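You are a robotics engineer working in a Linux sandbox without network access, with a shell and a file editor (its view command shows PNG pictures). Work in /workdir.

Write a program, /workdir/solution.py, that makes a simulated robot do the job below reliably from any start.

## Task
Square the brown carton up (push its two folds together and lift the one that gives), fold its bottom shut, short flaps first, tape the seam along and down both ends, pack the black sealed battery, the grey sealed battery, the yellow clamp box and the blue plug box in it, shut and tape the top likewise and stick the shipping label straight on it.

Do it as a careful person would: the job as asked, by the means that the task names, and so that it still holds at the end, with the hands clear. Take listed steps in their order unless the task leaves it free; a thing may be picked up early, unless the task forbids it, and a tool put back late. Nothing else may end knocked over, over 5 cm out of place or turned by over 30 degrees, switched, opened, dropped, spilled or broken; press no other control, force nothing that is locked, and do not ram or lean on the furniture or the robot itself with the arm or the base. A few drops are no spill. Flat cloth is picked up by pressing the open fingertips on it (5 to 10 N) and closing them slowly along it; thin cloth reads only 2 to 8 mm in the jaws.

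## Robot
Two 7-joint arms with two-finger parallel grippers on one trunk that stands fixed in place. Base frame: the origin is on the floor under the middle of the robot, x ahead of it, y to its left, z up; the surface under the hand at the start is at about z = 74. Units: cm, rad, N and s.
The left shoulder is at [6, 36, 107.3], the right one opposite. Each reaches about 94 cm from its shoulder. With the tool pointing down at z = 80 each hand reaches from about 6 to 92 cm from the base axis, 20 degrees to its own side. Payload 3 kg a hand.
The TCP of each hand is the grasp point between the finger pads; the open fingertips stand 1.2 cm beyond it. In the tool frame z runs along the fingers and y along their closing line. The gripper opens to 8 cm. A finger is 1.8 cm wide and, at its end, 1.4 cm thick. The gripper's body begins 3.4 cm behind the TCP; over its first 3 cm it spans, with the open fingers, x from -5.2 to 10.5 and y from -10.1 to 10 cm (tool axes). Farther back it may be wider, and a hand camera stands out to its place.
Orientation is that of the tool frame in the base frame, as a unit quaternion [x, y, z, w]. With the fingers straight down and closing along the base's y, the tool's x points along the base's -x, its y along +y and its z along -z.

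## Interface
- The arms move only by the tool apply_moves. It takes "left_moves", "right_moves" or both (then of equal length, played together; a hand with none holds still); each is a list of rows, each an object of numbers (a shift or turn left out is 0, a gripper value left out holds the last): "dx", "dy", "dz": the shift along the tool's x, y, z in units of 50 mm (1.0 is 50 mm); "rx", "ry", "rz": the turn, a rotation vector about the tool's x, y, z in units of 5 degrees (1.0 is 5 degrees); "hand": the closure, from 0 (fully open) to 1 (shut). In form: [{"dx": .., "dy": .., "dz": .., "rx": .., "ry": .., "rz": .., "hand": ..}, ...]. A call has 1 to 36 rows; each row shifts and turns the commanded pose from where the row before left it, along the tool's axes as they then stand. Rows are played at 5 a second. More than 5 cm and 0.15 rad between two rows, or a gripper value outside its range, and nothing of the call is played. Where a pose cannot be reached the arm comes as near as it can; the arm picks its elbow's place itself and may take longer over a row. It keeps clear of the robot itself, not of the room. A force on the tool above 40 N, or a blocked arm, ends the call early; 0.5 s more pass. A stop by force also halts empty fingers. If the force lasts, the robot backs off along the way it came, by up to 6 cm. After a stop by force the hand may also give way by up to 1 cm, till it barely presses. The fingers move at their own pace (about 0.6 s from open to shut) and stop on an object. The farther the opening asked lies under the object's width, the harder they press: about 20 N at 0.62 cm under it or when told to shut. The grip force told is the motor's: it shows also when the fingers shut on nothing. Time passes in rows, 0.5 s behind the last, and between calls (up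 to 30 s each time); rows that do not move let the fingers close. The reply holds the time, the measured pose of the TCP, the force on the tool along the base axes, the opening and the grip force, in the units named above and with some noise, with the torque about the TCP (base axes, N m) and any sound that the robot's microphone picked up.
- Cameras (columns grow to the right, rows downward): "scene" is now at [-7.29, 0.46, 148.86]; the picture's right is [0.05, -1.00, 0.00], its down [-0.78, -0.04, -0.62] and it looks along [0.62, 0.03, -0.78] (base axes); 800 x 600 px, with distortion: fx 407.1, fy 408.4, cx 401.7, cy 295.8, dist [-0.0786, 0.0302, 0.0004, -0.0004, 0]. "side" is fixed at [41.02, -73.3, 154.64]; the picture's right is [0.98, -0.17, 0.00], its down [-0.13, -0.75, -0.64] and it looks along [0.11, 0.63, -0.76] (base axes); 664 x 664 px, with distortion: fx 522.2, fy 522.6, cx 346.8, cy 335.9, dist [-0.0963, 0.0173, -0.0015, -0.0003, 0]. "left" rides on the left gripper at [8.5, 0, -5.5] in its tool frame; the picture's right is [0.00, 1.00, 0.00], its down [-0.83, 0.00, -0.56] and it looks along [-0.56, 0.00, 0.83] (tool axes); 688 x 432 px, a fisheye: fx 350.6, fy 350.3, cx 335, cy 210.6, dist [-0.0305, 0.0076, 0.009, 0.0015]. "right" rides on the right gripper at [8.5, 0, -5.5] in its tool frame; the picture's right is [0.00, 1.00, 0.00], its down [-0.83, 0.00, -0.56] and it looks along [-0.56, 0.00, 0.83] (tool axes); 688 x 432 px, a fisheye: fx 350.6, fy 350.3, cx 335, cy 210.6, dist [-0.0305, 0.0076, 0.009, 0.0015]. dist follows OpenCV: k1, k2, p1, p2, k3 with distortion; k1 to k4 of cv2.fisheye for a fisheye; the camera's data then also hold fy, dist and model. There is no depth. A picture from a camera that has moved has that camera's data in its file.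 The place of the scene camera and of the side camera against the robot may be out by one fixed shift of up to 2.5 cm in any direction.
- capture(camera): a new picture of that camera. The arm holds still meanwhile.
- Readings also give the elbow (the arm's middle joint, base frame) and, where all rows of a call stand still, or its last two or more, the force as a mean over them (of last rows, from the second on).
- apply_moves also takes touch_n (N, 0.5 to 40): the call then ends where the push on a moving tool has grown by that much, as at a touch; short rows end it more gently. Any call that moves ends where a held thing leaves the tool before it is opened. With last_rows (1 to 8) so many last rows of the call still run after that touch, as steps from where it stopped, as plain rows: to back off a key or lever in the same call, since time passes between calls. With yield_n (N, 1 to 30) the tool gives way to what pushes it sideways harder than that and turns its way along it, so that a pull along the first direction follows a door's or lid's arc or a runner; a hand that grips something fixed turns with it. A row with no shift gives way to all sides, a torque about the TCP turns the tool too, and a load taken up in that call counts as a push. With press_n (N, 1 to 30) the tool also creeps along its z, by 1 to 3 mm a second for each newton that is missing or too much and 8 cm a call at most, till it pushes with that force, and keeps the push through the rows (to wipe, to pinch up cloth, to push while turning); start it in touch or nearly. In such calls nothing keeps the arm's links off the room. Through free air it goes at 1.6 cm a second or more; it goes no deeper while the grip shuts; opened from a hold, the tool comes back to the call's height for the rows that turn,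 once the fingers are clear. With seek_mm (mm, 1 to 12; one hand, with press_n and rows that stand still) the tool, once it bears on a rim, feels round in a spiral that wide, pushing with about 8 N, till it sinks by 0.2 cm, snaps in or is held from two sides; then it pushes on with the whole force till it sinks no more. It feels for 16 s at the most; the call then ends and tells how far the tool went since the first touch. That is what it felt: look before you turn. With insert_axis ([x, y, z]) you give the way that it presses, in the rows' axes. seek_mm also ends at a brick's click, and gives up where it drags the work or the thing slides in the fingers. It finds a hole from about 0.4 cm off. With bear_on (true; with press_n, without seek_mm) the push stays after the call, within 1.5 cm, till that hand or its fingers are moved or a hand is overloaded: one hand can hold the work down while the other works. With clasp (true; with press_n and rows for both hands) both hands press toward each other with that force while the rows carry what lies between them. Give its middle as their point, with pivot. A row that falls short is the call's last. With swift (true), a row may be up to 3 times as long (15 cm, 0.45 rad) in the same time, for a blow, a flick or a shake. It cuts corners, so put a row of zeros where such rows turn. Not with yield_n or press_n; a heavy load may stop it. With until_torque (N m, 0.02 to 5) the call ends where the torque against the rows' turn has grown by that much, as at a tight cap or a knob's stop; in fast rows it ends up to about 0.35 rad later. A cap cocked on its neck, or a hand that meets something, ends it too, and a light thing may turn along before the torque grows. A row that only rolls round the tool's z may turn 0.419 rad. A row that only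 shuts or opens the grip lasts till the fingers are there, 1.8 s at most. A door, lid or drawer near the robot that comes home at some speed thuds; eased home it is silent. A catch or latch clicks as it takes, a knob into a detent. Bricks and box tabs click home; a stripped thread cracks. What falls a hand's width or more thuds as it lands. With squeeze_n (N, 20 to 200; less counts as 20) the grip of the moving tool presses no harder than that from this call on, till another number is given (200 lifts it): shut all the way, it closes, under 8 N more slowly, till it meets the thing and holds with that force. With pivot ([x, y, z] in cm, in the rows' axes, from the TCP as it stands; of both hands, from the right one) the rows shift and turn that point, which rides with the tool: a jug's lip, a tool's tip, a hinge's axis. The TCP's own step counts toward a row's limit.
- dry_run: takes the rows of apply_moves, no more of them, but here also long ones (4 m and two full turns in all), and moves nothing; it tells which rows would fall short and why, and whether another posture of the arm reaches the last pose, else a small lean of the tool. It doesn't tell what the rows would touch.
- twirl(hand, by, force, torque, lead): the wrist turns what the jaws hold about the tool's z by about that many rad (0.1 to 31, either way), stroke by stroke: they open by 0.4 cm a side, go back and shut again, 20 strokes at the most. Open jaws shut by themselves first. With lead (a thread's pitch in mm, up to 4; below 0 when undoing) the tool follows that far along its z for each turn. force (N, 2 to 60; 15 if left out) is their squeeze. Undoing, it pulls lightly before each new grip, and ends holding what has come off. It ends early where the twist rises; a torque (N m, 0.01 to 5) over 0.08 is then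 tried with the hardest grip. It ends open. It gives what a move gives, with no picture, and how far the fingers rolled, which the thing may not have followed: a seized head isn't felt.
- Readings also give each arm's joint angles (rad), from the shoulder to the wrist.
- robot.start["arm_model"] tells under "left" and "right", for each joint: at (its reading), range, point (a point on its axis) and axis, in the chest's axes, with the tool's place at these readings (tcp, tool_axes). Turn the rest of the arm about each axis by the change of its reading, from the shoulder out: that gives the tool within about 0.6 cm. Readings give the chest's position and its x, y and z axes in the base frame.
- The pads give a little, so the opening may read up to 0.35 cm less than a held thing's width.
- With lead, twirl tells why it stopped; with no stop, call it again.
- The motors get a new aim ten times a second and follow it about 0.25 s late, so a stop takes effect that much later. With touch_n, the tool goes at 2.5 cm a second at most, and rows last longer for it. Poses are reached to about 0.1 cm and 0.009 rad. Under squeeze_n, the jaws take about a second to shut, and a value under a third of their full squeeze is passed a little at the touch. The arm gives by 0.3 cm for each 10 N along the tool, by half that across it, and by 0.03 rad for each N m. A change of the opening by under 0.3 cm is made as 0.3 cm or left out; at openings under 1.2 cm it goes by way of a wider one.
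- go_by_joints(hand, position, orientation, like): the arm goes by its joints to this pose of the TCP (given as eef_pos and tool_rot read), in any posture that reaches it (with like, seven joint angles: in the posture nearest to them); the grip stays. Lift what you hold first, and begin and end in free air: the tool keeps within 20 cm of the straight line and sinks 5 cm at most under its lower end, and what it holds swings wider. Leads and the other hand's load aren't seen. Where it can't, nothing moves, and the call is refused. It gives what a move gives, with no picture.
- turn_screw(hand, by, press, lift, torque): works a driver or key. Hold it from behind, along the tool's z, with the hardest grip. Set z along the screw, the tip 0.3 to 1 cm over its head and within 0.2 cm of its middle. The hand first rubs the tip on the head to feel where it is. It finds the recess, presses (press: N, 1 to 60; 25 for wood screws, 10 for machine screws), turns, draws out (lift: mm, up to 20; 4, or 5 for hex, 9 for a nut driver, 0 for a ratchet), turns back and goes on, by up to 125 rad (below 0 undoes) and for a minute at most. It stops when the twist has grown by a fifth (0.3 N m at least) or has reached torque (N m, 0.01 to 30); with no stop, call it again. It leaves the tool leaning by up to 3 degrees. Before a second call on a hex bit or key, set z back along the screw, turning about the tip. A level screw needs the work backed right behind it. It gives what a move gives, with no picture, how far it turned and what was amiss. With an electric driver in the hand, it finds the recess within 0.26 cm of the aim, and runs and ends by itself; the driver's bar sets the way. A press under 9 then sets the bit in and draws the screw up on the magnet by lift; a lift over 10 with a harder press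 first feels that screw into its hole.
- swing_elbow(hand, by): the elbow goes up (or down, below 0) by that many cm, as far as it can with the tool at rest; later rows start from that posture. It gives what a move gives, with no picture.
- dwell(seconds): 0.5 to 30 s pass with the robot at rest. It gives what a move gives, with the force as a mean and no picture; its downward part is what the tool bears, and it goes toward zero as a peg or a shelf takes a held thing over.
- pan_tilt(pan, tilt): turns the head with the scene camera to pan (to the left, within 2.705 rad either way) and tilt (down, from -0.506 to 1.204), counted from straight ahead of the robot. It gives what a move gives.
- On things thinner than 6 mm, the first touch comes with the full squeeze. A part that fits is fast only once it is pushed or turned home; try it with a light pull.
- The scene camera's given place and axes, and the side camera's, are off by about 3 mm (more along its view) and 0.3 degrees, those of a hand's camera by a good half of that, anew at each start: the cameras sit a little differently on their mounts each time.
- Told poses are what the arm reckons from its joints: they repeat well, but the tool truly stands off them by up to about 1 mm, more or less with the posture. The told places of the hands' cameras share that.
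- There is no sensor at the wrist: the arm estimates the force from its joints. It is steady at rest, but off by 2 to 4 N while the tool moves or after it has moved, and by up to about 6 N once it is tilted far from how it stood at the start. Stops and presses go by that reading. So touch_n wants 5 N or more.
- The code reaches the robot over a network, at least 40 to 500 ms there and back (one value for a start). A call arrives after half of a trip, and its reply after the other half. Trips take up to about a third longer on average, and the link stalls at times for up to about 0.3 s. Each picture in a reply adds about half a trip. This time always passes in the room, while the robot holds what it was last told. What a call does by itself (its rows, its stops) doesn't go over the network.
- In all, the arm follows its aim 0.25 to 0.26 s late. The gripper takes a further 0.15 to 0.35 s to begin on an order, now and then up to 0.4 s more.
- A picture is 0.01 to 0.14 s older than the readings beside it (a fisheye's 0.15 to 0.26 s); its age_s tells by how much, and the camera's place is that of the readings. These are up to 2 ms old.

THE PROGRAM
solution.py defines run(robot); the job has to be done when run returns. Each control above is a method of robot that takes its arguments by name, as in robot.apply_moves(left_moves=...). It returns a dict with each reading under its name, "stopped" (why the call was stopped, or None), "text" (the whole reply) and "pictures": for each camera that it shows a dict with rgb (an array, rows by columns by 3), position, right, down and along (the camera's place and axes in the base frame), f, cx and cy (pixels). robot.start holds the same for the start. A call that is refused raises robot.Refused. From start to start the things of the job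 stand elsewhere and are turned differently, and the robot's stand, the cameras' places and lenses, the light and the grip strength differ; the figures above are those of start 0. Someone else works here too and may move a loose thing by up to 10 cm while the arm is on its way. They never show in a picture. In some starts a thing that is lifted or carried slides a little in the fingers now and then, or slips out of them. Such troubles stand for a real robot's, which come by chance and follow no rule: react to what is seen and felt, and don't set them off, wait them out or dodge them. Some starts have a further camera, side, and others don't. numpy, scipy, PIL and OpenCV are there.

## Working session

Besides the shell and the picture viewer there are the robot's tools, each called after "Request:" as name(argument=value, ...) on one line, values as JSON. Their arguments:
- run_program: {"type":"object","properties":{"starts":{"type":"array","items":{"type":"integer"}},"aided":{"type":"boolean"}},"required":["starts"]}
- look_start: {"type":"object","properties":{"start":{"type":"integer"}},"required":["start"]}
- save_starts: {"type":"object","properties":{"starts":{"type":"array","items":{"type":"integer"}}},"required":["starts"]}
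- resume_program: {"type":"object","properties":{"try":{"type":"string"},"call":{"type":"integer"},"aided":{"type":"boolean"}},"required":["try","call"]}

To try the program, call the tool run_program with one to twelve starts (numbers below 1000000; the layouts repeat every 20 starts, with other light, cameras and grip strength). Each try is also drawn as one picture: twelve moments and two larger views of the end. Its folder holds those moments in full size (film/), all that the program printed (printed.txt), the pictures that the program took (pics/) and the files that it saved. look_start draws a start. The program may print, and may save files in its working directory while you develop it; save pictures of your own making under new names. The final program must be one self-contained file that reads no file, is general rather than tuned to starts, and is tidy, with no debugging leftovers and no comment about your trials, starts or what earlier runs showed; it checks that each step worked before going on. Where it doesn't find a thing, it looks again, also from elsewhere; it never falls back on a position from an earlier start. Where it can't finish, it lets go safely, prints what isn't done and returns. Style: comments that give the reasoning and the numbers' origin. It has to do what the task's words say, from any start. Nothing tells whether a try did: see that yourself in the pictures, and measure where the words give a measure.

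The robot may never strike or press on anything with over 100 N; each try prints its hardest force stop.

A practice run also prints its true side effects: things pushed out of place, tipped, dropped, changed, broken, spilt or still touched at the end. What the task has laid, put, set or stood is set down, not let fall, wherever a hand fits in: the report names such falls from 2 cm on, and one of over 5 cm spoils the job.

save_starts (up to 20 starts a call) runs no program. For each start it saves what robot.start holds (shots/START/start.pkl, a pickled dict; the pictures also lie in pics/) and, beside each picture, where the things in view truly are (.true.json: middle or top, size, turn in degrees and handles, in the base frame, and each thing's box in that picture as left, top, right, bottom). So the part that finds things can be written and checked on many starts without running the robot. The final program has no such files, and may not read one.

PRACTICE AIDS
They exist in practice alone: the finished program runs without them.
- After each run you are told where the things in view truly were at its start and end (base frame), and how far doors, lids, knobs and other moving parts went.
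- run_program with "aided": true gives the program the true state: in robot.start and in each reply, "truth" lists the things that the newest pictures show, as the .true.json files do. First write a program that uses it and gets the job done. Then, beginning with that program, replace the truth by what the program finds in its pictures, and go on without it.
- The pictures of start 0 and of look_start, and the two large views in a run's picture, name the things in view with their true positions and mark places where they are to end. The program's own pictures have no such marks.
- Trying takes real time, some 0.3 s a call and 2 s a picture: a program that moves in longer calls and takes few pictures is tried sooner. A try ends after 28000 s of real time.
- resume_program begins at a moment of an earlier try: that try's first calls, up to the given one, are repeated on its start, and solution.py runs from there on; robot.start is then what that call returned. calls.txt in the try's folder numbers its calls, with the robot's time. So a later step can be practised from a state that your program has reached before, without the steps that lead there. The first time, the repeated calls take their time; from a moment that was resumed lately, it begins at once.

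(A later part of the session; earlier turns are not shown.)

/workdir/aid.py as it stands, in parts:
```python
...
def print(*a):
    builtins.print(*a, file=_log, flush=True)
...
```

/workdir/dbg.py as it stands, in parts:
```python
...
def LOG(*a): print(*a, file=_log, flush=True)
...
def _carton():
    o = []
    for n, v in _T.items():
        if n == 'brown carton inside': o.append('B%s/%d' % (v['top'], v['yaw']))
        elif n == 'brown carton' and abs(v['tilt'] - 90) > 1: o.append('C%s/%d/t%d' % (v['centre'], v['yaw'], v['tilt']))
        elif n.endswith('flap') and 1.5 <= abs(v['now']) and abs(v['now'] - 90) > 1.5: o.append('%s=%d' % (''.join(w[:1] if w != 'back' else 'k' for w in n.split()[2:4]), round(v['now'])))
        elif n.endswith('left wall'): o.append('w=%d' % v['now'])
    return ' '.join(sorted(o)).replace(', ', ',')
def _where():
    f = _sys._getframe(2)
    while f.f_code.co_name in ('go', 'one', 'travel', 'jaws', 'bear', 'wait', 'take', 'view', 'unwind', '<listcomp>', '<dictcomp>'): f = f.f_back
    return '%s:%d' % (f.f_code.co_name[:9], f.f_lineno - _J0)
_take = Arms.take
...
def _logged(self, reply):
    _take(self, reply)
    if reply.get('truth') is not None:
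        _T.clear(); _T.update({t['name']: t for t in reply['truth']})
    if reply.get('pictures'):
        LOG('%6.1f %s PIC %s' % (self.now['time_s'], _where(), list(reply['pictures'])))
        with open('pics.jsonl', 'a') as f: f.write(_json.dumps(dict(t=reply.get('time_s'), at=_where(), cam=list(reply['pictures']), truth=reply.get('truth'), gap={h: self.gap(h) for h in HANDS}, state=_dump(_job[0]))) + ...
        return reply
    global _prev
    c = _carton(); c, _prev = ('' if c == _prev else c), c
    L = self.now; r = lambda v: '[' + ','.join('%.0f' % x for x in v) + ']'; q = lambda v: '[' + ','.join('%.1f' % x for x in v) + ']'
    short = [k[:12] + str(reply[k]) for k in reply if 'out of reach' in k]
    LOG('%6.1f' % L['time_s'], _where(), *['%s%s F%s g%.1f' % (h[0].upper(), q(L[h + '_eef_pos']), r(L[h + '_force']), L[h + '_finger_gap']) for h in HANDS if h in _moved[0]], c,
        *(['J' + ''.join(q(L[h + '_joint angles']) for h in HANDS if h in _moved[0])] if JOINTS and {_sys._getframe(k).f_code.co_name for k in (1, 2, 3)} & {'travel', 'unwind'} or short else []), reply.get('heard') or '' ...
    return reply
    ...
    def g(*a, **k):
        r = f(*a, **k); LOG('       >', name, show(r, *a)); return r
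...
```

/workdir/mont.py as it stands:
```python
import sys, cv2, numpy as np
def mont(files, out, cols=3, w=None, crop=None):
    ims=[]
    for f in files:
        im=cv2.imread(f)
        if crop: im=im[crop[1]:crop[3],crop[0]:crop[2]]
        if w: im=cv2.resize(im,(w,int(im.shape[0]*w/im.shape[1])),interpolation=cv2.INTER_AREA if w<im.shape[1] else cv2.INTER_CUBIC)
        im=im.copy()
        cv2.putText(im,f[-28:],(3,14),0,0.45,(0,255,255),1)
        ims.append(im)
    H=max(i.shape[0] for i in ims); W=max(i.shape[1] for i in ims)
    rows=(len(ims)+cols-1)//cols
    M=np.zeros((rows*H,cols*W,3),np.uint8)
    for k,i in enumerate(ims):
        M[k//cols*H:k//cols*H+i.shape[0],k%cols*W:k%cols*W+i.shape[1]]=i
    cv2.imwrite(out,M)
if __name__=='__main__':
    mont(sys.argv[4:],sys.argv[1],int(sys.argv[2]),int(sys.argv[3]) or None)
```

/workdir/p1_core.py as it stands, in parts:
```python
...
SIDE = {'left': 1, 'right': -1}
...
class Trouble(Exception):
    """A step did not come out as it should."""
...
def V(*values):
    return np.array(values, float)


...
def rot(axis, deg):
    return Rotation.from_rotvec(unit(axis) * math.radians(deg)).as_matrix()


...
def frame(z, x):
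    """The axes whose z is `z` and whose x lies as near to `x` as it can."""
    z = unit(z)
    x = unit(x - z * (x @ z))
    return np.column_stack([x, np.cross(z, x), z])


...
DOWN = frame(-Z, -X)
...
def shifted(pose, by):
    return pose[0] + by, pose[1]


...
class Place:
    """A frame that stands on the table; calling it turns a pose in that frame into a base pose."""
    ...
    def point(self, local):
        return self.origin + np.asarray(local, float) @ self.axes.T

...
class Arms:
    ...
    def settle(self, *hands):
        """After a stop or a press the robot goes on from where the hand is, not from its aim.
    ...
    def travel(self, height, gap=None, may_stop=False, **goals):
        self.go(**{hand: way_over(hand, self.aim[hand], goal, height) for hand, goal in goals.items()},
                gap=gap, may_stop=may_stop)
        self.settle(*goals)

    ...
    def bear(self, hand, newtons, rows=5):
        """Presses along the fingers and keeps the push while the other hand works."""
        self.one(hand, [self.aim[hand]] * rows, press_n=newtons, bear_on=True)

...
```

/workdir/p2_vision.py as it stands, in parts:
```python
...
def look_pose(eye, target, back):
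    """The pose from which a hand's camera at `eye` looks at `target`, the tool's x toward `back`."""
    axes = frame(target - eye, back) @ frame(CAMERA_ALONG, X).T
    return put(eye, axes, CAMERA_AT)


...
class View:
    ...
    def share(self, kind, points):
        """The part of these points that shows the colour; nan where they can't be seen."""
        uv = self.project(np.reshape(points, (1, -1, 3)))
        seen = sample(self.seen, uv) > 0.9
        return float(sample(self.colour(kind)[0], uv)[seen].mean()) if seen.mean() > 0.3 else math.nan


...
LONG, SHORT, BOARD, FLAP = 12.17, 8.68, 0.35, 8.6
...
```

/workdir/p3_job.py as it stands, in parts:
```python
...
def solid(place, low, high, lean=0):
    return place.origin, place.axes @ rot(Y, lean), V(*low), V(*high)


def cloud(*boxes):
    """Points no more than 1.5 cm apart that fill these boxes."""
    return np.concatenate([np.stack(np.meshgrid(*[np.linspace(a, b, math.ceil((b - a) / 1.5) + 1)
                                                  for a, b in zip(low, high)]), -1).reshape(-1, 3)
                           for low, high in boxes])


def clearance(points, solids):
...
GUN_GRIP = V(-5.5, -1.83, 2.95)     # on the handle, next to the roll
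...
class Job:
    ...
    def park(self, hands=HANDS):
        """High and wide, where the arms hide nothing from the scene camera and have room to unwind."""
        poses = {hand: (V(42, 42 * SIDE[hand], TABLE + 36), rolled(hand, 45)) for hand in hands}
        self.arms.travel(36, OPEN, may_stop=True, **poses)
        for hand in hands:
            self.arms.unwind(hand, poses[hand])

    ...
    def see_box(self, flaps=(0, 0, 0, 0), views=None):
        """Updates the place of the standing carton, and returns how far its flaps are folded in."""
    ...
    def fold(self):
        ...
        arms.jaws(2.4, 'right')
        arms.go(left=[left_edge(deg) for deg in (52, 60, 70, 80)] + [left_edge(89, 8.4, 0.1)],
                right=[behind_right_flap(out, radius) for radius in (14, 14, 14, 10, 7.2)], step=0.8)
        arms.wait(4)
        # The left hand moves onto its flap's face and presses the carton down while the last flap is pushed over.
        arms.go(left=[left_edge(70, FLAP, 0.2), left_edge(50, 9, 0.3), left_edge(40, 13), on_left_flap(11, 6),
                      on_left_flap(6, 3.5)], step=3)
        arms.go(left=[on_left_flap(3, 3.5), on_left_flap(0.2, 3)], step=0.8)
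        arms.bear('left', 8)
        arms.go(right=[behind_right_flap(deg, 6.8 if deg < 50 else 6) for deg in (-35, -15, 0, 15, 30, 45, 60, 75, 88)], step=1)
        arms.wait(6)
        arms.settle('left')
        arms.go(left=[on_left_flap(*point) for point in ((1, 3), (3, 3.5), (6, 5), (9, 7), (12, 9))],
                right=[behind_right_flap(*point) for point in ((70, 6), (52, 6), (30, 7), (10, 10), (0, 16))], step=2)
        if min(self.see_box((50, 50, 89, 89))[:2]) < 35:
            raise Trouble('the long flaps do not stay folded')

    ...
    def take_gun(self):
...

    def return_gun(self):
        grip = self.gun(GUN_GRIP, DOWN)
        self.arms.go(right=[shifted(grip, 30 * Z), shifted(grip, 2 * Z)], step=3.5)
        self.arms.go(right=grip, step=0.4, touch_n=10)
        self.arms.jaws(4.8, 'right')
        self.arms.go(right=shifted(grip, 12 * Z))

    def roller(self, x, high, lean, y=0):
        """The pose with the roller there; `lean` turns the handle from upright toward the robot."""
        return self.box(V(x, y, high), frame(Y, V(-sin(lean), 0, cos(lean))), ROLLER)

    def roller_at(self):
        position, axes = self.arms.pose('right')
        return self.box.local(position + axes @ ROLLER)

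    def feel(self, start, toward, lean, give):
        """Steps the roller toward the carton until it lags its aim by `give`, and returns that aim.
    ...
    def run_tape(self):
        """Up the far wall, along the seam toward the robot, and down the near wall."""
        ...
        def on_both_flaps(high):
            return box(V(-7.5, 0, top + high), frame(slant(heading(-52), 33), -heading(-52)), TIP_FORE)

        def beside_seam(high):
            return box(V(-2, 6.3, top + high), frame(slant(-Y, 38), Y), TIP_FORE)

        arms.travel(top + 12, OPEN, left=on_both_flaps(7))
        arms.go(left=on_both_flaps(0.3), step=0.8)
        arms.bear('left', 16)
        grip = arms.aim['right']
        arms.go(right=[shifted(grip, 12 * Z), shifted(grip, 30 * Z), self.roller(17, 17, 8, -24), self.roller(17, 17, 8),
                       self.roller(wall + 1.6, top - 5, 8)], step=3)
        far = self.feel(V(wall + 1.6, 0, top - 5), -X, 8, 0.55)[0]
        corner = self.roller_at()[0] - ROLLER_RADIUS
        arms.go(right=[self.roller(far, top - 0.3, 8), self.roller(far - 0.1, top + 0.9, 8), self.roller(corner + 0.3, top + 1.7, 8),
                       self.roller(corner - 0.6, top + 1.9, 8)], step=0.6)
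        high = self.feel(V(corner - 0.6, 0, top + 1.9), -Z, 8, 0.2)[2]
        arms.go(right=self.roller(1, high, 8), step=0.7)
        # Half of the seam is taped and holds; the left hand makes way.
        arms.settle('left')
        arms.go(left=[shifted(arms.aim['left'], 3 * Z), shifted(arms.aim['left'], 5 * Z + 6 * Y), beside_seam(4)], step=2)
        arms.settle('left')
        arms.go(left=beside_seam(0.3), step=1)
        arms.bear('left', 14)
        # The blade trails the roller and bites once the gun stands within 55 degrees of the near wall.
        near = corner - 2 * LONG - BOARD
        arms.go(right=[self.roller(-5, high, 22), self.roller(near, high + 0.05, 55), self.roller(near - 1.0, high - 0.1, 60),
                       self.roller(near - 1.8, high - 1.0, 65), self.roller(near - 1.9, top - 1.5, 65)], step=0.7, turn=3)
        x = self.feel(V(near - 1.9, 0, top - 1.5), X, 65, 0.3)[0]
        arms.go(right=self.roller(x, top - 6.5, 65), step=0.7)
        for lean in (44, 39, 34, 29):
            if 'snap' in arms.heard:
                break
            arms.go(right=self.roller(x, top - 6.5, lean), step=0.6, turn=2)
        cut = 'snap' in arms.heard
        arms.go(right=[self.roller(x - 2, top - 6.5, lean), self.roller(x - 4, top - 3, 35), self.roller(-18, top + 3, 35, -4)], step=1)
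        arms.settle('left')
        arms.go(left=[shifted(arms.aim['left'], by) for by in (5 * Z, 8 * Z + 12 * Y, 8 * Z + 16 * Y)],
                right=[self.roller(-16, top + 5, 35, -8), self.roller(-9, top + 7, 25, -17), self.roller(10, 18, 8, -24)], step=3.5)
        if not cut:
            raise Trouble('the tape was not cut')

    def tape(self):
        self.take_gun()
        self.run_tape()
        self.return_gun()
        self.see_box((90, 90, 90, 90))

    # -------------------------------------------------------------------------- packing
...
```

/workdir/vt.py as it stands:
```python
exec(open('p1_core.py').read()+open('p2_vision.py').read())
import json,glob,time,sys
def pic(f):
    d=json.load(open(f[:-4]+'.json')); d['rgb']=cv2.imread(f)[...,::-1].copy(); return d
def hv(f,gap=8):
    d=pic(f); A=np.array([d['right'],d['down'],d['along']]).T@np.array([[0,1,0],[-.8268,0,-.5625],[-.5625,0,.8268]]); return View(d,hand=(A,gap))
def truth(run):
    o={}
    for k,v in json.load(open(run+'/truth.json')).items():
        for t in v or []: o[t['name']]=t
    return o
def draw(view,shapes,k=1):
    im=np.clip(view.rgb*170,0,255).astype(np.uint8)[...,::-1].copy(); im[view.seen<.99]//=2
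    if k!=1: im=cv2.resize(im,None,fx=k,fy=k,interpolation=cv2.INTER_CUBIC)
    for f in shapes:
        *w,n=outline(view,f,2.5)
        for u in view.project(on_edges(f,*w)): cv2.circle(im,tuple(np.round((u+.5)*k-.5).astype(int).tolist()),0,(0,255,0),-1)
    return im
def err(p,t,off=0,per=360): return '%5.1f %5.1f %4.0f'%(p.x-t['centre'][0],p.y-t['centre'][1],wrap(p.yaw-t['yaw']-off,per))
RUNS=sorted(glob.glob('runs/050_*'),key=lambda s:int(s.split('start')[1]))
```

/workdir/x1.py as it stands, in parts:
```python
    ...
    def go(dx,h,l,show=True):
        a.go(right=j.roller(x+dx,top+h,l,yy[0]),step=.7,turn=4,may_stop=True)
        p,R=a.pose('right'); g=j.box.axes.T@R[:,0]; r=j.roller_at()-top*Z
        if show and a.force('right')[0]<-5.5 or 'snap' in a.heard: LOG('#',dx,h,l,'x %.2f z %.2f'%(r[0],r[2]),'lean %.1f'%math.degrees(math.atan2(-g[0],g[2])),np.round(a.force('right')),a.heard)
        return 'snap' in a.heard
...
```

View /workdir/v/a.png

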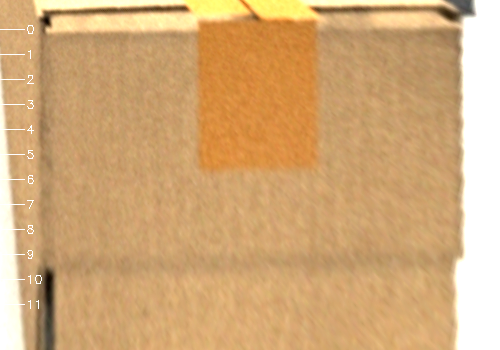

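```bash
cd /workdir && python3 - <<'E'
s=open('p3_job.py').read()
a=s.index("        x = self.feel(V(near - 1.9"); b=s.index("        arms.settle('left')\n        arms.go(left=[shifted(arms.aim['left'], by)")
s=s[:a]+'''        x = self.feel(V(near - 1.9, 0, top - 1.5), X, 65, 0.3)[0]
        sagged = 2 * top - 1.5 - self.roller_at()[2]        # the aim that puts the roller level with the top
        for depth, lean in itertools.product((5.9, 6.3, 5.4), (62, 43, 41, 39)):
            arms.go(right=self.roller(x, sagged - depth, lean), step=0.7, turn=3)
            if 'snap' in arms.heard and lean < 50:
                break
        arms.go(right=[self.roller(x - 2, top - 5.5, 42), self.roller(x - 4, top - 3, 35), self.roller(-18, top + 3, 35, -4)], step=1)
'''+s[b:]
s=s.replace('''        if not cut:
            raise Trouble('the tape was not cut')
''','')
s=s.replace("self.roller(wall + 1.6, top - 5, 8)]","self.roller(wall + 1.6, top - 6, 8)]").replace("V(wall + 1.6, 0, top - 5)","V(wall + 1.6, 0, top - 6)")
s=s.replace("arms.bear('left', 8)","arms.bear('left', 16)")
s=s.replace('''    def tape(self):
        self.take_gun()
        self.run_tape()
        self.return_gun()
        self.see_box((90, 90, 90, 90))
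''','''    def taped(self):
        """Looks at the seam and at 4.5 cm of each end wall below it."""
        top, shares = self.crease + 1.5 * BOARD, []
        self.see_box((90, 90, 90, 90))
        for end in (1, -1):
            self.arms.travel(top + 12, left=look_pose(self.box.point((24 * end, 18, top + 14)),
                                                      self.box.point((10 * end, 0, top - 3)), Y))
            view = self.view('left')
            for line in ([(end * x, 0, top) for x in range(12)], [(end * (LONG + BOARD / 2), 0, top - z) for z in np.arange(1, 4.6, 0.5)]):
                shares.append(view.share('tape', self.box.point([V(*line) + y * Y for y in (-0.9, 0.9)])))
        LOG('# tape', np.round(shares, 2))
        return not any(share < 0.7 for share in shares)

    def tape(self):
        for _ in range(1):
            self.park()
            self.take_gun()
            self.run_tape()
            self.return_gun()
            self.park()
            if self.taped():
                return
''')
open('p3_job.py','w').write(s)
E
./mk 055 3
```

```text
try 055_start5 call 74
```

Request:
resume_program(try="054_start5", call=74, aided=true)

```text
start 5: the program ran to its end; ended at 388 s after 83 calls; force stops 0; side effects: none; picture: runs/059_start5/film.png
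truly, at the start (base frame, cm): brown carton middle [49.0, 13.3, 74.2], turned -86.0 degrees; black sealed battery middle [53.5, 33.4, 76.9], turned 175.0 degrees; brown carton inside top [44.5, 13.0, 82.8], turned -86.0 degrees; grey sealed battery middle [73.4, 32.6, 76.9], turned -49.0 degrees; yellow clamp box middle [46.4, 51.3, 76.0], turned 40.0 degrees; blue plug box middle [70.5, 16.9, 76.2], turned -33.0 degrees; shipping label middle [70.5, -25.0, 81.5], turned -90.0 degrees; brown carton back top flap middle [59.5, -3.0, 75.2], turned to 0.0 degrees (shut 90.0, open 0.0); brown carton back wall middle [50.1, -3.6, 75.2], turned to 178.0 degrees (shut 90.0, open 0.0); brown carton front top flap middle [58.3, 13.9, 74.2], turned to 0.0 degrees (shut 90.0, open 0.0); brown carton left top flap middle [57.7, 17.4, 74.9], turned to 0.0 degrees (shut 90.0, open 0.0); brown carton back bottom flap middle [40.7, -4.2, 75.2], turned to 0.0 degrees (shut 90.0, open 0.0); brown carton left wall middle [48.8, 16.8, 74.9], turned to 2.0 degrees (shut 90.0, open 0.0); label feeder middle [73.1, -25.0, 77.7], turned -90.0 degrees; carton leaflet middle [92.9, 0.0, 87.3], turned -90.0 degrees; brown carton front bottom flap middle [39.6, 12.7, 74.2], turned to 0.0 degrees (shut 90.0, open 0.0)
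truly, at the end (base frame, cm): brown carton middle [52.9, 15.6, 87.6], turned -179.0 degrees; black sealed battery middle [69.0, 53.0, 76.9], turned 90.0 degrees; brown carton inside top [53.0, 6.9, 92.1], turned -179.0 degrees; grey sealed battery middle [73.4, 32.6, 76.9], turned -49.0 degrees; yellow clamp box middle [71.0, 42.8, 76.0], turned -90.0 degrees; blue plug box middle [57.1, 55.1, 76.2], turned 0.0 degrees; shipping label middle [70.5, -25.0, 81.5], turned -90.0 degrees; brown carton left bottom flap middle [60.7, 7.1, 92.3], turned to 90.0 degrees (shut 90.0, open 0.0); brown carton left wall middle [65.0, 7.1, 87.6], turned to 88.8 degrees (shut 90.0, open 0.0); brown carton front bottom flap middle [52.9, 11.3, 92.7], turned to 90.3 degrees (shut 90.0, open 0.0); brown carton back bottom flap middle [52.7, 2.6, 92.7], turned to 90.2 degrees (shut 90.0, open 0.0); brown carton right bottom flap middle [45.0, 6.7, 92.3], turned to 90.0 degrees (shut 90.0, open 0.0); brown carton back wall middle [52.8, -1.8, 87.6], turned to 91.2 degrees (shut 90.0, open 0.0); brown carton left top flap middle [65.0, 7.1, 78.7], turned to 0.0 degrees (shut 90.0, open 0.0); brown carton right wall middle [40.6, 6.8, 87.6], turned to 88.8 degrees (shut 90.0, open 0.0); brown carton front top flap middle [52.9, 15.7, 78.3], turned to -0.7 degrees (shut 90.0, open 0.0)
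truly, parts that move: brown carton back top flap turns from 90 (shut) to 0 (open) degrees: 0 at the start, -0.1 to 3.3 on the way, 1.7 at the end; brown carton back wall turns from 90 (shut) to 0 (open) degrees: 178 at the start, 90.2 to 178 on the way, 91.2 at the end; brown carton front top flap turns from 90 (shut) to 0 (open) degrees: 0 at the start, -1.2 to 3.7 on the way, -0.7 at the end; brown carton left top flap turns from 90 (shut) to 0 (open) degrees: 0 at the start, 0 to 0 on the way, 0 at the end; brown carton back bottom flap turns from 90 (shut) to 0 (open) degrees: 0 at the start, -63.1 to 90.3 on the way, 90.2 at the end; brown carton left wall turns from 90 (shut) to 0 (open) degrees: 2 at the start, 2 to 89.8 on the way, 88.8 at the end; brown carton front bottom flap turns from 90 (shut) to 0 (open) degrees: 0 at the start, -0.4 to 90.3 on the way, 90.3 at the end; brown carton left bottom flap turns from 90 (shut) to 0 (open) degrees: 0.2 at the start, 0.2 to 114 on the way, 90 at the end
Stopped: left hand out of reach, approached as far as the arm can row 9 (row 9: the arm is stretched; short by 3.9 cm and 0.122 rad). Not done: taping the bottom, turning the carton over, packing it, folding the top, taping the top, sticking the label on.
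```

```bash
cd /workdir && W=170 ./lg 059 | tail -48 | grep -v feel:
```

```text
 296.8 park:85 L[42.0,42.1,110.0] F[-0,0,1] g8.0 R[42.0,-42.0,109.9] F[-1,-1,-0] g8.0  J[-0.1,-0.6,-0.1,2.6,-0.1,1.2,-0.9][-0.1,-0.6,-0.1,2.6,-0.1,1.2,-0.9]  
 298.8 take_gun:608 R[44.5,-36.2,96.7] F[-1,-0,-1] g8.0  J[-0.0,-0.2,0.1,2.6,-0.1,1.0,-0.5]  
 298.8 take_gun:610 PIC ['right']
 301.5 take_gun:616 R[45.9,-35.4,81.0] F[-0,0,-2] g6.0 fb=53 kb=51 rb=88 J[-0.0,0.2,0.0,2.7,-0.0,0.2,-0.6]  
 304.0 take_gun:617 R[46.0,-35.5,76.9] F[-1,-0,-0] g6.0   
 305.6 take_gun:618 L[42.0,42.0,110.0] F[-1,0,-1] g8.0 R[45.9,-35.4,76.9] F[-1,-0,-0] g2.2   
       > take_gun ((49.4, -30.8, 34.4 deg), '[49.6, -30.7, 76.9] 35.0 t0')
 308.3 run_tape:668 L[44.9,6.9,101.3] F[0,1,0] g8.0 fb=53 kb=51 lb=88 rb=88 w=89 J[0.6,-0.2,0.1,2.7,0.8,0.2,-0.9]  
 310.8 run_tape:669 L[45.0,7.0,94.8] F[-1,1,8] g8.0 fb=86 ft=4 kb=86  
 312.4 run_tape:670 L[45.1,6.7,94.4] F[-4,2,12] g8.0 ft=2 kt=2  
 320.3 run_tape:672 R[69.8,7.3,111.0] F[-0,-2,-4] g2.2 kt=2  
 321.3 run_tape:672 R[68.1,7.2,106.8] F[1,-1,-3] g2.2 kt=2 w=88  
       > feel (array([13.33,  0.  , 12.82]), array([14.  , -0.11, 12.88]))
 328.5 run_tape:676 R[64.9,7.2,114.6] F[1,-1,-5] g2.2 kt=2 rip, rip 
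       > feel (array([12.1 ,  0.  , 19.98]), array([12.11, -0.05, 20.24]))
 334.8 run_tape:679 R[53.8,7.1,114.2] F[1,-1,6] g2.2  rip, rip, rip 
 337.6 run_tape:682 L[50.5,13.4,97.9] F[-1,1,0] g8.0 ft=2 w=88  
 339.1 run_tape:684 L[50.4,13.3,94.6] F[0,1,2] g8.0   
 340.7 run_tape:685 L[50.4,12.9,94.3] F[-4,4,14] g8.0 w=88  
 348.5 run_tape:688 R[30.0,7.0,109.3] F[2,-1,3] g2.2  rip, rip, rip, rip, rip 
 352.8 run_tape:688 R[22.0,6.8,102.4] F[-0,-1,-4] g2.2  rip 
       > feel (array([-12.91,   0.  ,  17.32]), array([-13.26,   0.09,  16.89]))
 357.3 run_tape:693 R[23.4,6.8,99.2] F[-4,-1,-3] g2.2  rip 
 359.9 run_tape:693 R[28.4,6.9,103.8] F[-3,-1,-4] g2.2   
 360.8 run_tape:693 R[28.9,6.9,104.2] F[-4,-1,-3] g2.2  snap 
 364.4 run_tape:696 R[25.7,2.9,113.7] F[1,-0,-4] g2.2   
 368.1 run_tape:698 L[50.3,28.6,101.8] F[-0,-0,-0] g8.0 R[63.1,-16.9,112.0] F[0,-1,-4] g2.2   
 373.7 return_gu:627 R[45.7,-35.4,79.0] F[-7,-2,-1] g2.2   
 375.3 return_gu:628 R[45.8,-35.4,77.7] F[-4,1,0] g2.2   !! row 5 (right hand): TOUCH
 376.6 return_gu:629 L[50.4,28.6,101.8] F[-1,-0,0] g8.0 R[46.0,-35.4,77.7] F[-1,0,-0] g4.8   
 377.8 return_gu:630 R[46.0,-35.5,88.9] F[-1,1,-1] g4.8   
 381.2 park:83 L[41.9,41.8,109.6] F[-2,0,1] g8.0 R[42.1,-42.0,110.0] F[0,1,-1] g8.0  J[-0.0,-0.6,-0.1,2.6,-0.1,1.2,-0.9][0.1,-0.6,-0.2,2.6,-0.1,1.2,-0.8]  
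 383.9 watch:89 L[45.5,24.6,114.2] F[-1,0,-0] g8.0 R[45.6,-10.5,114.4] F[-0,-0,-1] g8.0 kt=2 w=88 J[0.4,-0.7,-0.1,2.6,0.0,0.9,-1.3][0.5,-0.5,0.1,2.5,0.0,0.8,-1.1]  
 383.9 watch:91 PIC ['left']
 383.9 watch:91 PIC ['right']
       > refine [52.8  7.1  0.9 -0.4 86.4 90.  90.  90. ] fit 0.75
       > see_box ((52.8, 7.1, 0.9 deg), array([86., 90., 90., 90.]), 'B[53.0,6.9,92.1]/-179 kt=2 w=88')
 387.6 taped:706 L[70.0,17.6,105.8] F[-0,-0,1] g8.0 B[53.0,6.9,92.1]/-179 w=88 J[0.2,1.0,-0.1,0.5,0.3,2.2,-1.3]   left hand ourow 9 (row 9: the arm is stretched; short by
FAILED Trouble('left hand out of reach, approached as far as the arm can row 9 (row 9: the arm is stretched; short by 3.9 cm and 0.122 rad)') ['go:1712', 'tape:1482', 'ta
```

```bash
cd /workdir && python3 - <<'E'
exec(open('vt.py').read())
exec(open('p3_job.py').read().split('class Job')[0])
for r in RUNS:
    t=truth(r); g=t['red tape gun']; l=t['shipping label']
    G=Place(*g['centre'][:2],g['yaw']); L=Place(*l['centre'][:2],l['yaw']+90)
    head=G.point(cloud(((8,-6.3,0),(15.5,0,5.8))))
    print(r[-2:],G,L,'head-label %.1f'%clearance(head+3*Z,[solid(L,(-5.7,-3.8,0),(5.7,3.8,9))]),'feeder %.1f'%clearance(head,[solid(L,(-3,-5.9,0),(8.3,5.9,7.5))]))
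E
```

```text
t0 (50.1, -49.4, 31.0 deg) (72.8, -38.3, -5.0 deg) head-label 2.9 feeder 3.8
t1 (39.4, -34.7, 34.0 deg) (63.0, -34.0, -1.0 deg) head-label 1.6 feeder 4.3
t2 (45.0, -32.8, 33.0 deg) (67.0, -28.1, 4.0 deg) head-label -0.0 feeder 2.7
t3 (39.7, -41.1, 35.0 deg) (61.1, -36.6, 4.0 deg) head-label -0.6 feeder 2.1
t4 (44.0, -41.4, 34.0 deg) (65.6, -29.2, 0.0 deg) head-label 2.5 feeder 3.4
t6 (49.5, -40.6, 35.0 deg) (70.5, -35.0, 0.0 deg) head-label -1.0 feeder 1.7
t7 (39.4, -45.4, 33.0 deg) (61.0, -37.5, -4.0 deg) head-label 0.3 feeder 1.8
t8 (58.6, -40.8, 12.0 deg) (77.0, -22.1, -2.0 deg) head-label 11.8 feeder 9.7
t9 (39.9, -33.3, 33.0 deg) (62.4, -23.1, 0.0 deg) head-label 2.1 feeder 3.3
10 (54.9, -52.7, 32.0 deg) (77.0, -44.8, 1.0 deg) head-label 0.7 feeder 2.7
12 (39.6, -44.1, 36.0 deg) (62.7, -37.7, -3.0 deg) head-label 1.0 feeder 3.7
14 (42.0, -37.3, 43.0 deg) (62.6, -27.6, -1.0 deg) head-label 0.0 feeder 1.9
```

```bash
cd /workdir && python3 - <<'E'
s=open('p3_job.py').read()
s=s.replace('''    def return_gun(self):
        grip = self.gun(GUN_GRIP, DOWN)
        self.arms.go(right=[shifted(grip, 30 * Z), shifted(grip, 2 * Z)], step=3.5)
        self.arms.go(right=grip, step=0.4, touch_n=10)
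''','''    def over_gun(self, high, swung=20):
        """The gun's head may lie under the label's free end, so it is swung aside before it goes up."""
        return self.gun(GUN_GRIP + high * Z, rot(Z, swung) @ DOWN)

    def return_gun(self):
        grip = self.over_gun(0, 0)
        self.arms.go(right=[self.over_gun(30), self.over_gun(4)], step=3.5)
        self.arms.go(right=[self.over_gun(1.1), self.over_gun(1.1, 0)], step=1, turn=4)
        self.arms.go(right=grip, step=0.3, touch_n=10)
''')
s=s.replace('''        grip = arms.aim['right']
        arms.go(right=[shifted(grip, 12 * Z), shifted(grip, 30 * Z), self.roller(17, 17, 8, -24), self.roller(17, 17, 8),
                       self.roller(wall + 1.6, top - 6, 8)], step=3)
''','''        arms.go(right=[self.over_gun(1.1, 0), self.over_gun(1.1)], step=1, turn=4)
        arms.go(right=[self.over_gun(30), self.roller(17, 17, 8, -24), self.roller(17, 17, 8),
                       self.roller(wall + 1.6, top - 6, 8)], step=3)
''')
a=s.index("        for end in (1, -1):\n            self.arms.travel(top + 12, left=look_pose"); b=s.index("        LOG('# tape'")
s=s[:a]+'''        self.arms.travel(top + 12, **{hand: self.box(V(16 * end, 3 * end, top + 10), frame(-Z, end * X)) for hand, end in SIDE.items()})
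        for hand, end in SIDE.items():
            view = self.view(hand)
            for line in ([(end * x, 0, top) for x in range(12)], [(end * (LONG + BOARD / 2), 0, top - z) for z in np.arange(1, 4.6, 0.5)]):
                shares.append(view.share('tape', self.box.point([V(*line) + y * Y for y in (-0.9, 0.9)])))
'''+s[b:]
open('p3_job.py','w').write(s)
s=open('dbg.py').read()
s=s.replace("        elif n.endswith('left wall')","        elif n == 'red tape gun' and 'gun' in _W[0]: o.append('G%s/%d/t%d' % (v['centre'], v['yaw'], v['tilt']))\n        elif n.endswith('left wall')")
s=s.replace("_T = {}\n","_T = {}; _W = ['']\n",1).replace("    c = _carton(); c, _prev","    _W[0] = _where(); c = _carton(); c, _prev").replace("f.f_code.co_name[:9]","f.f_code.co_name[:10]")
open('dbg.py','w').write(s)
E
./mk 059 4
```

```text
try 059_start5 call 113
```

Request:
resume_program(try="059_start5", call=113, aided=true)

```text
start 5: the program ran to its end; ended at 493 s after 89 calls; force stops 0; side effects: pk carton back top is still touched; pk clamps is still touched; pk carton left top is still touched; picture: runs/060_start5/film.png
truly, at the start (base frame, cm): brown carton middle [49.0, 13.3, 74.2], turned -86.0 degrees; black sealed battery middle [53.5, 33.4, 76.9], turned 175.0 degrees; brown carton inside top [44.5, 13.0, 82.8], turned -86.0 degrees; grey sealed battery middle [73.4, 32.6, 76.9], turned -49.0 degrees; yellow clamp box middle [46.4, 51.3, 76.0], turned 40.0 degrees; blue plug box middle [70.5, 16.9, 76.2], turned -33.0 degrees; shipping label middle [70.5, -25.0, 81.5], turned -90.0 degrees; brown carton back top flap middle [59.5, -3.0, 75.2], turned to 0.0 degrees (shut 90.0, open 0.0); brown carton back wall middle [50.1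, -3.6, 75.2], turned to 178.0 degrees (shut 90.0, open 0.0); brown carton front top flap middle [58.3, 13.9, 74.2], turned to 0.0 degrees (shut 90.0, open 0.0); brown carton left top flap middle [57.7, 17.4, 74.9], turned to 0.0 degrees (shut 90.0, open 0.0); brown carton back bottom flap middle [40.7, -4.2, 75.2], turned to 0.0 degrees (shut 90.0, open 0.0); brown carton left wall middle [48.8, 16.8, 74.9], turned to 2.0 degrees (shut 90.0, open 0.0); label feeder middle [73.1, -25.0, 77.7], turned -90.0 degrees; carton leaflet middle [92.9, 0.0, 87.3], turned -90.0 degrees; brown carton front bottom flap middle [39.6, 12.7, 74.2], turned to 0.0 degrees (shut 90.0, open 0.0)
truly, at the end (base frame, cm): brown carton middle [55.3, 14.6, 79.8], turned -6.0 degrees; black sealed battery middle [69.0, 53.0, 76.9], turned 90.0 degrees; grey sealed battery middle [73.4, 32.6, 76.9], turned -49.0 degrees; yellow clamp box middle [55.7, 2.6, 77.2], turned -96.0 degrees; blue plug box middle [57.1, 55.1, 76.2], turned 0.0 degrees; shipping label middle [70.5, -25.0, 81.5], turned -90.0 degrees; brown carton back bottom flap middle [54.2, 1.7, 74.6], turned to 89.6 degrees (shut 90.0, open 0.0); brown carton back wall middle [53.6, -2.7, 79.6], turned to 90.5 degrees (shut 90.0, open 0.0); brown carton left bottom flap middle [46.8, 6.9, 74.7], turned to 89.7 degrees (shut 90.0, open 0.0); brown carton back top flap middle [52.9, -6.1, 87.3], turned to -51.6 degrees (shut 90.0, open 0.0); brown carton front bottom flap middle [55.0, 10.4, 74.7], turned to 89.9 degrees (shut 90.0, open 0.0); brown carton left wall middle [42.3, 7.3, 79.3], turned to 89.5 degrees (shut 90.0, open 0.0); brown carton right bottom flap middle [62.4, 5.1, 75.3], turned to 89.7 degrees (shut 90.0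, open 0.0); brown carton left top flap middle [41.8, 7.3, 88.3], turned to -2.9 degrees (shut 90.0, open 0.0); brown carton right wall middle [66.5, 4.7, 80.1], turned to 89.5 degrees (shut 90.0, open 0.0); brown carton front top flap middle [55.0, 14.6, 89.1], turned to -0.2 degrees (shut 90.0, open 0.0)
truly, parts that move: brown carton back top flap turns from 90 (shut) to 0 (open) degrees: 0 at the start, -63.1 to 3.3 on the way, -51.6 at the end; brown carton back wall turns from 90 (shut) to 0 (open) degrees: 178 at the start, 90.2 to 178 on the way, 90.5 at the end; brown carton front top flap turns from 90 (shut) to 0 (open) degrees: 0 at the start, -1.6 to 2.4 on the way, -0.2 at the end; brown carton left top flap turns from 90 (shut) to 0 (open) degrees: 0 at the start, -3.2 to 0 on the way, -2.9 at the end; brown carton back bottom flap turns from 90 (shut) to 0 (open) degrees: 0 at the start, -63.1 to 90.3 on the way, 89.6 at the end; brown carton left wall turns from 90 (shut) to 0 (open) degrees: 2 at the start, 2 to 89.8 on the way, 89.5 at the end; brown carton front bottom flap turns from 90 (shut) to 0 (open) degrees: 0 at the start, -0.4 to 90.3 on the way, 89.9 at the end; brown carton left bottom flap turns from 90 (shut) to 0 (open) degrees: 0.2 at the start, 0.2 to 114 on the way, 89.7 at the end
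Stopped: left hand out of reach, approached as far as the arm can row 1 (row 1: the arm can't take that pose from this posture; short by 0.0 cm and 0.052 rad). Not done: packing it, folding the top, taping the top, sticking the label on.
```

```bash
cd /workdir && W=190 ./lg 060 | sed -n '/return_gun/,$p' | grep -v 'park:'
```

```text
 376.9 return_gun:631 R[45.7,-35.5,80.9] F[-1,2,-5] g2.2 B[52.9,6.8,92.1]/-179 G[47.6,-29.8,80.8]/55/t1 w=88  
 379.1 return_gun:632 R[45.8,-35.4,78.0] F[-1,-0,-6] g2.2 B[52.9,6.8,92.1]/-179 G[49.5,-30.7,77.9]/35/t0 w=88  
 380.5 return_gun:633 R[45.8,-35.5,76.9] F[-0,1,-2] g2.2 B[52.9,6.8,92.1]/-179 G[49.5,-30.8,76.9]/35/t0 w=88  
 381.7 return_gun:634 L[50.4,28.6,101.8] F[-0,1,1] g8.0 R[45.8,-35.4,76.8] F[-1,1,0] g4.8 B[52.9,6.8,92.1]/-179 G[49.6,-30.7,76.9]/34/t0 w=88  
 383.0 return_gun:635 R[45.8,-35.4,88.8] F[-0,0,-1] g4.8   
 389.1 watch:89 L[45.6,24.6,114.3] F[-1,0,0] g8.0 R[45.6,-10.5,114.4] F[-0,0,-1] g8.0 B[52.9,6.8,92.1]/-179 kt=2 w=88 J[0.4,-0.7,-0.1,2.6,0.1,0.9,-1.4][0.5,-0.5,0.1,2.5,0.0,0.8,-1.1]  
 389.1 watch:91 PIC ['left']
 389.1 watch:91 PIC ['right']
       > refine [52.6  7.   1.1  0.  86.5 90.  90.  90. ] fit 0.74
       > see_box ((52.6, 7.0, 1.1 deg), array([86., 90., 90., 90.]), 'B[52.9,6.8,92.1]/-179 kt=2 w=88')
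 393.2 taped:710 L[68.7,10.4,102.8] F[0,1,0] g8.0 R[36.8,3.6,102.8] F[-1,0,-1] g8.0 B[52.9,6.8,92.1]/-179 w=88 J[0.5,0.4,-0.1,1.6,0.1,1.1,-2.8][0.4,-0.1,0.5,2.3,0.1,0.9,0.8]  
 393.2 taped:712 PIC ['left']
 393.2 taped:712 PIC ['right']
# tape [1. 0. 1. 1.]
=== STEP 5 turning the carton over
 402.6 turn_over:473 L[52.4,22.9,90.8] F[0,2,2] g7.2 R[52.9,-8.8,90.8] F[-1,1,-0] g7.2 B[52.9,6.8,92.1]/-179 kt=2 w=88 J[0.9,0.3,-0.9,2.4,1.4,1.4,-2.6][0.9,0.3,-0.7,2.3,1.6,1.2,-2.5]  
 404.0 turn_over:474 L[52.5,18.2,85.7] F[1,0,0] g7.2 R[52.9,-4.4,85.8] F[-0,0,-0] g7.2   
 405.5 turn_over:477 L[52.5,17.3,85.8] F[-0,10,0] g7.2 R[52.9,-3.4,85.8] F[-1,-9,0] g7.2 B[52.9,6.9,92.1]/-179 w=88  
 413.3 turn_over:485 L[52.3,17.1,89.5] F[0,9,-1] g7.2 R[52.8,-3.3,89.6] F[1,-9,0] g7.2 w=88  
 416.6 turn_over:485 L[52.5,17.2,83.4] F[-0,9,-0] g7.2 R[52.9,-3.4,83.3] F[1,-8,-1] g7.2   
 418.8 turn_over:487 L[52.5,18.0,82.2] F[0,-0,0] g7.2 R[52.9,-4.1,82.2] F[-0,0,-1] g7.2   
 420.3 turn_over:488 L[52.3,22.7,87.1] F[0,0,-2] g7.2 R[52.9,-8.9,87.1] F[-1,-0,-0] g7.2   
 431.0 watch:89 L[45.8,25.1,113.2] F[1,0,0] g8.0 R[45.7,-11.1,113.1] F[0,1,-0] g8.0 w=88 J[0.3,-0.6,-0.0,2.5,-0.0,1.0,-1.3][0.9,-0.4,-0.3,2.4,-0.3,0.9,-0.8]  
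 431.0 watch:91 PIC ['left']
 431.0 watch:91 PIC ['right']
       > refine [52.4  6.8  1.2 -1.4  1.9 -0.3 -1.1  1.7] fit 0.86
       > see_box ((52.4, 6.8, 1.2 deg), array([ 2., -0., -1.,  2.]), 'w=88')
=== STEP 6 packing it
 435.6 spread_fla:519 L[58.2,15.6,96.3] F[-1,0,1] g4.5 R[44.6,-2.0,96.3] F[-2,2,0] g4.5  J[0.5,0.2,-0.1,2.1,0.0,0.8,-2.8][0.8,0.0,-0.1,2.3,0.0,0.8,0.7]  
 437.1 spread_fla:520 L[58.2,15.7,91.2] F[0,1,2] g4.5 R[44.5,-2.1,91.2] F[-1,-0,-0] g4.5   
 438.5 spread_fla:521 L[58.2,15.7,91.2] F[-1,-0,2] g0.3 R[44.6,-2.0,91.2] F[-1,0,-0] g0.3   
 440.7 spread_fla:527 L[57.9,15.7,91.2] F[-0,1,1] g0.3 R[44.0,-1.7,91.2] F[-2,-1,1] g0.3   
 444.8 spread_fla:530 R[44.1,-7.9,87.4] F[-1,-0,4] g0.3 kt=-63 w=88  
 451.4 spread_fla:531 L[57.9,15.7,91.3] F[1,1,2] g0.3 R[44.1,-7.9,87.4] F[-1,-0,3] g0.3   
 452.8 spread_fla:532 R[44.0,-7.2,88.5] F[-1,0,1] g0.3 kt=-52 w=88  
 454.1 spread_fla:533 L[57.9,15.7,91.2] F[-0,-1,0] g3.2 R[44.0,-7.2,88.6] F[-0,0,1] g0.3   
 455.1 spread_fla:534 L[57.9,15.7,98.3] F[-1,-0,-0] g3.2 kt=-51 w=88  
 459.0 watch:89 L[45.1,25.3,113.2] F[1,0,-0] g8.0  J[0.3,-0.6,0.0,2.6,0.0,0.9,-1.3]  
 459.0 watch:91 PIC ['left']
 459.0 pack:764 PIC ['scene']
       > refine [ 51.8   6.9   0.4  -1.3   0.2 -50.7  -1.2  -1.4] fit 0.82
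       > see_box ((51.8, 6.9, 0.4 deg), array([  0., -51.,  -1.,  -1.]), 'kt=-51 w=88')
       > reaches (True, array([71., 43., 78.]), array([ 0.,  0., -1.]))
 462.9 pick:239 L[71.0,43.0,88.4] F[-0,0,0] g8.0 C[52.0,16.0,80.3]/0/t93 kt=-48 w=88 J[0.1,0.6,-0.2,1.8,0.1,0.8,-1.8]  
 462.9 still_ther:223 PIC ['left']
       > still_there (np.True_, 'yellow clamp box', (70.7, 42.8, 269.8 deg), (8.5, 5.0, 4.0), '[71.0, 42.8, 76.0] -90.0 t0')
 464.8 pick:245 L[70.7,42.8,82.1] F[-0,1,0] g7.4 C[52.0,16.0,80.3]/0/t94 kt=-48 w=88  
 467.2 pick:246 L[70.7,42.8,77.5] F[-1,0,1] g7.4   
 469.1 pick:247 L[70.7,42.8,77.5] F[-0,1,1] g5.0 R[44.0,-7.2,88.5] F[-0,-1,0] g0.3   
 470.6 pick:249 L[70.6,42.8,85.5] F[-2,-1,-0] g5.0   
 474.7 put_in:740 L[51.8,3.4,101.0] F[0,0,-2] g5.0 C[52.0,16.0,80.4]/0/t94 kt=-48 w=88  
 477.7 put_in:743 L[53.2,4.3,80.3] F[0,1,-0] g5.0   
 479.6 put_in:744 L[53.1,4.2,78.3] F[-3,-2,3] g5.0 C[51.9,16.1,80.1]/0/t93 kt=-49 w=88  
 481.4 put_in:746 L[53.1,4.2,78.2] F[-1,-2,1] g6.0 C[51.9,16.0,80.2]/0/t93 kt=-49 w=88  
 483.5 put_in:747 L[51.0,4.3,81.3] F[-0,-0,1] g6.0   
 485.1 put_in:749 L[51.0,4.3,81.3] F[-0,-0,1] g0.0 R[44.0,-7.1,88.5] F[-1,1,-0] g0.3   
 486.9 put_in:753 L[48.8,4.2,79.3] F[-0,0,1] g0.0   
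 488.6 put_in:754 L[50.7,4.0,79.3] F[-9,-1,13] g0.0 kt=-50 lt=-3 w=88  
 490.2 put_in:755 L[52.2,3.4,79.0] F[-28,-10,22] g0.0 kt=-52 lt=-2 w=89  
 493.2 put_in:757 L[51.9,3.2,79.7] F[-5,-0,5] g0.6 kt=-52 lt=-3 w=89 J[0.5,0.5,0.1,2.1,-0.0,0.5,-1.0]   left hand ourow 1 (row 1: the arm can't take that pose from this posture; short by 0.0
FAILED Trouble("left hand out of reach, approached as far as the arm can row 1 (row 1: the arm can't take that pose from this posture; short by 0.0 cm and 0.052 rad)") ['go:1717', 'pack:1531
```

```bash
cd /workdir && ls runs/060*/pics/*.png | tr '\n' ' '; python3 mont.py v/a.png 2 688 $(ls runs/060*/pics/*.png | sed -n 4,5p)
```

```text
runs/060_start5/pics/152_right.png runs/060_start5/pics/195_left.png runs/060_start5/pics/196_right.png runs/060_start5/pics/198_left.png runs/060_start5/pics/199_right.png runs/060_start5/pics/213_left.png runs/060_start5/pics/214_right.png runs/060_start5/pics/226_left.png runs/060_start5/pics/227_scene.png runs/060_start5/pics/230_left.png 
```

View /workdir/v/a.png

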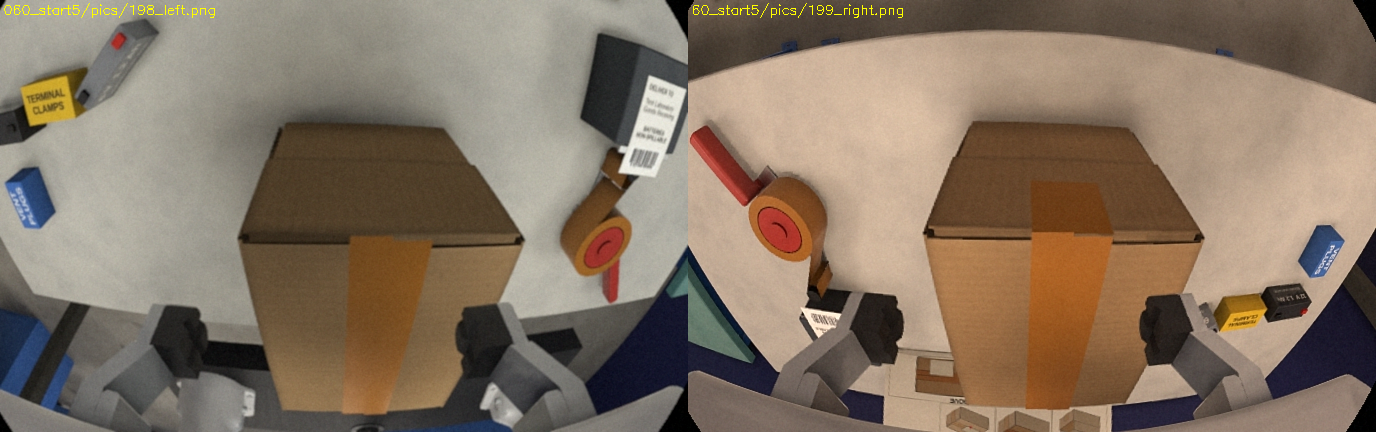

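```bash
cd /workdir && ls runs/045*/pics/*.png runs/03[4-8]*/pics/*.png | tr '\n' ' '; head -8 runs/045*/log.txt | cut -c1-200; W=150 ./lg 060 | sed -n '/take_gun (/,/run_tape:68/p' | head -18; python3 mont.py v/a.png 2 600 $(ls runs/045*/pics/*left.png | tail -2)
```

```text
runs/034_start5/pics/142_side.png runs/034_start5/pics/143_side.png runs/034_start5/pics/144_scene.png runs/034_start5/pics/152_scene.png runs/034_start5/pics/153_side.png runs/034_start5/pics/159_scene.png runs/034_start5/pics/160_side.png runs/034_start5/pics/163_scene.png runs/034_start5/pics/164_side.png runs/034_start5/pics/165_right.png runs/035_start5/pics/155_scene.png runs/035_start5/pics/162_side.png runs/035_start5/pics/168_scene.png runs/035_start5/pics/171_scene.png runs/035_start5/pics/176_scene.png runs/035_start5/pics/178_scene.png runs/035_start5/pics/180_scene.png runs/036_start5/pics/169_scene.png runs/036_start5/pics/185_scene.png runs/037_start5/pics/188_scene.png runs/038_start5/pics/189_scene.png runs/038_start5/pics/195_scene.png runs/038_start5/pics/206_scene.png runs/038_start5/pics/207_side.png runs/045_start5/pics/334_side.png runs/045_start5/pics/358_scene.png runs/045_start5/pics/360_left.png runs/045_start5/pics/362_left.png press B[48.9, 3.4, 74.8] y0 fb=90 ft=90 kb=90 kt=90 lb=90 lt=90 w=87 | [-4.2, 6.5, 11.2] [-1.9, 1.0, -0.5] 
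there B[49.0, 3.3, 74.8] y1 fb=90 ft=90 kb=90 kt=90 lb=90 lt=90 w=87 | [-5.1, 7.5, 13.8] [0.5, -1.5, -3.3] 
      [15.  -0.  -4.9] ('lean 7', array([14.8,  0. , -5.1])) None [0.695, 0.627, -0.421, 1.836, 1.991, 1.515, 0.62]
wall B[49.0, 3.3, 74.8] y1 fb=90 ft=90 kb=90 kt=90 lb=90 lt=90 w=87 | [-5.1, 7.3, 13.6] [5.9, 0.0, -5.2] 
      [13.9 -0.  -4.9] ('lean 9', array([13.7, -0.1, -5.1])) rip [0.709, 0.581, -0.415, 1.902, 1.988, 1.508, 0.56]
half B[49.0, 3.3, 74.8] y1 fb=90 ft=90 kb=90 kt=90 lb=90 lt=90 w=87 | [-4.8, 7.3, 13.6] [1.0, -1.4, 3.1] 
      [1.1 0.  1.3] ('lean 7', array([0.8, 0.1, 1.1])) rip, rip, rip, rip, rip [0.824, 0.166, -0.393, 2.307, 1.957, 1.346, 0.513]
aside B[49.0, 3.3, 74.8] y1 fb=90 ft=90 kb=90 kt=90 lb=90 lt=90 rt=90 w=87 | [-2.9, 1.0, 5.9] [0.5, -0.5, 4.6] 
       > take_gun ((49.4, -30.7, 34.5 deg), '[49.6, -30.7, 76.9] 35.0 t0')
 307.1 run_tape:673 L[45.0,6.8,101.4] F[0,1,1] g8.0 B[52.6,7.1,92.1]/-179 fb=53 kb=51 lb=88 rb=88 w=89 J[0.6,-0.2,0.1,2.7,0.8,0.2,-0.9]  
 309.6 run_tape:674 L[45.0,6.9,94.8] F[1,0,8] g8.0 B[52.6,7.5,92.1]/-179 fb=87 kb=86  
 311.2 run_tape:675 L[45.1,6.6,94.3] F[-7,2,16] g8.0 B[52.7,7.2,92.1]/-179 kt=2  
 313.4 run_tape:676 R[45.8,-35.4,78.0] F[-1,1,-5] g2.2   
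 321.4 run_tape:677 R[69.8,1.9,110.9] F[1,-1,-4] g2.2 B[52.7,7.2,92.1]/-179 kt=3  
 322.9 run_tape:677 R[67.9,7.2,106.7] F[0,-2,-4] g2.2 B[52.7,7.2,92.1]/-179 w=88  
 324.0 feel:657 R[67.4,7.2,106.8] F[0,-1,-4] g2.2   
 325.0 feel:657 R[66.8,7.1,106.8] F[1,-2,-4] g2.2   
 326.1 feel:657 R[66.3,7.2,106.8] F[3,-1,-4] g2.2   
       > feel (array([13.42,  0.  , 12.82]), array([13.86, -0.03, 12.82]))
 330.1 run_tape:681 R[64.7,7.2,114.6] F[0,-1,-4] g2.2 B[52.7,7.2,92.1]/-179 kt=2  
```

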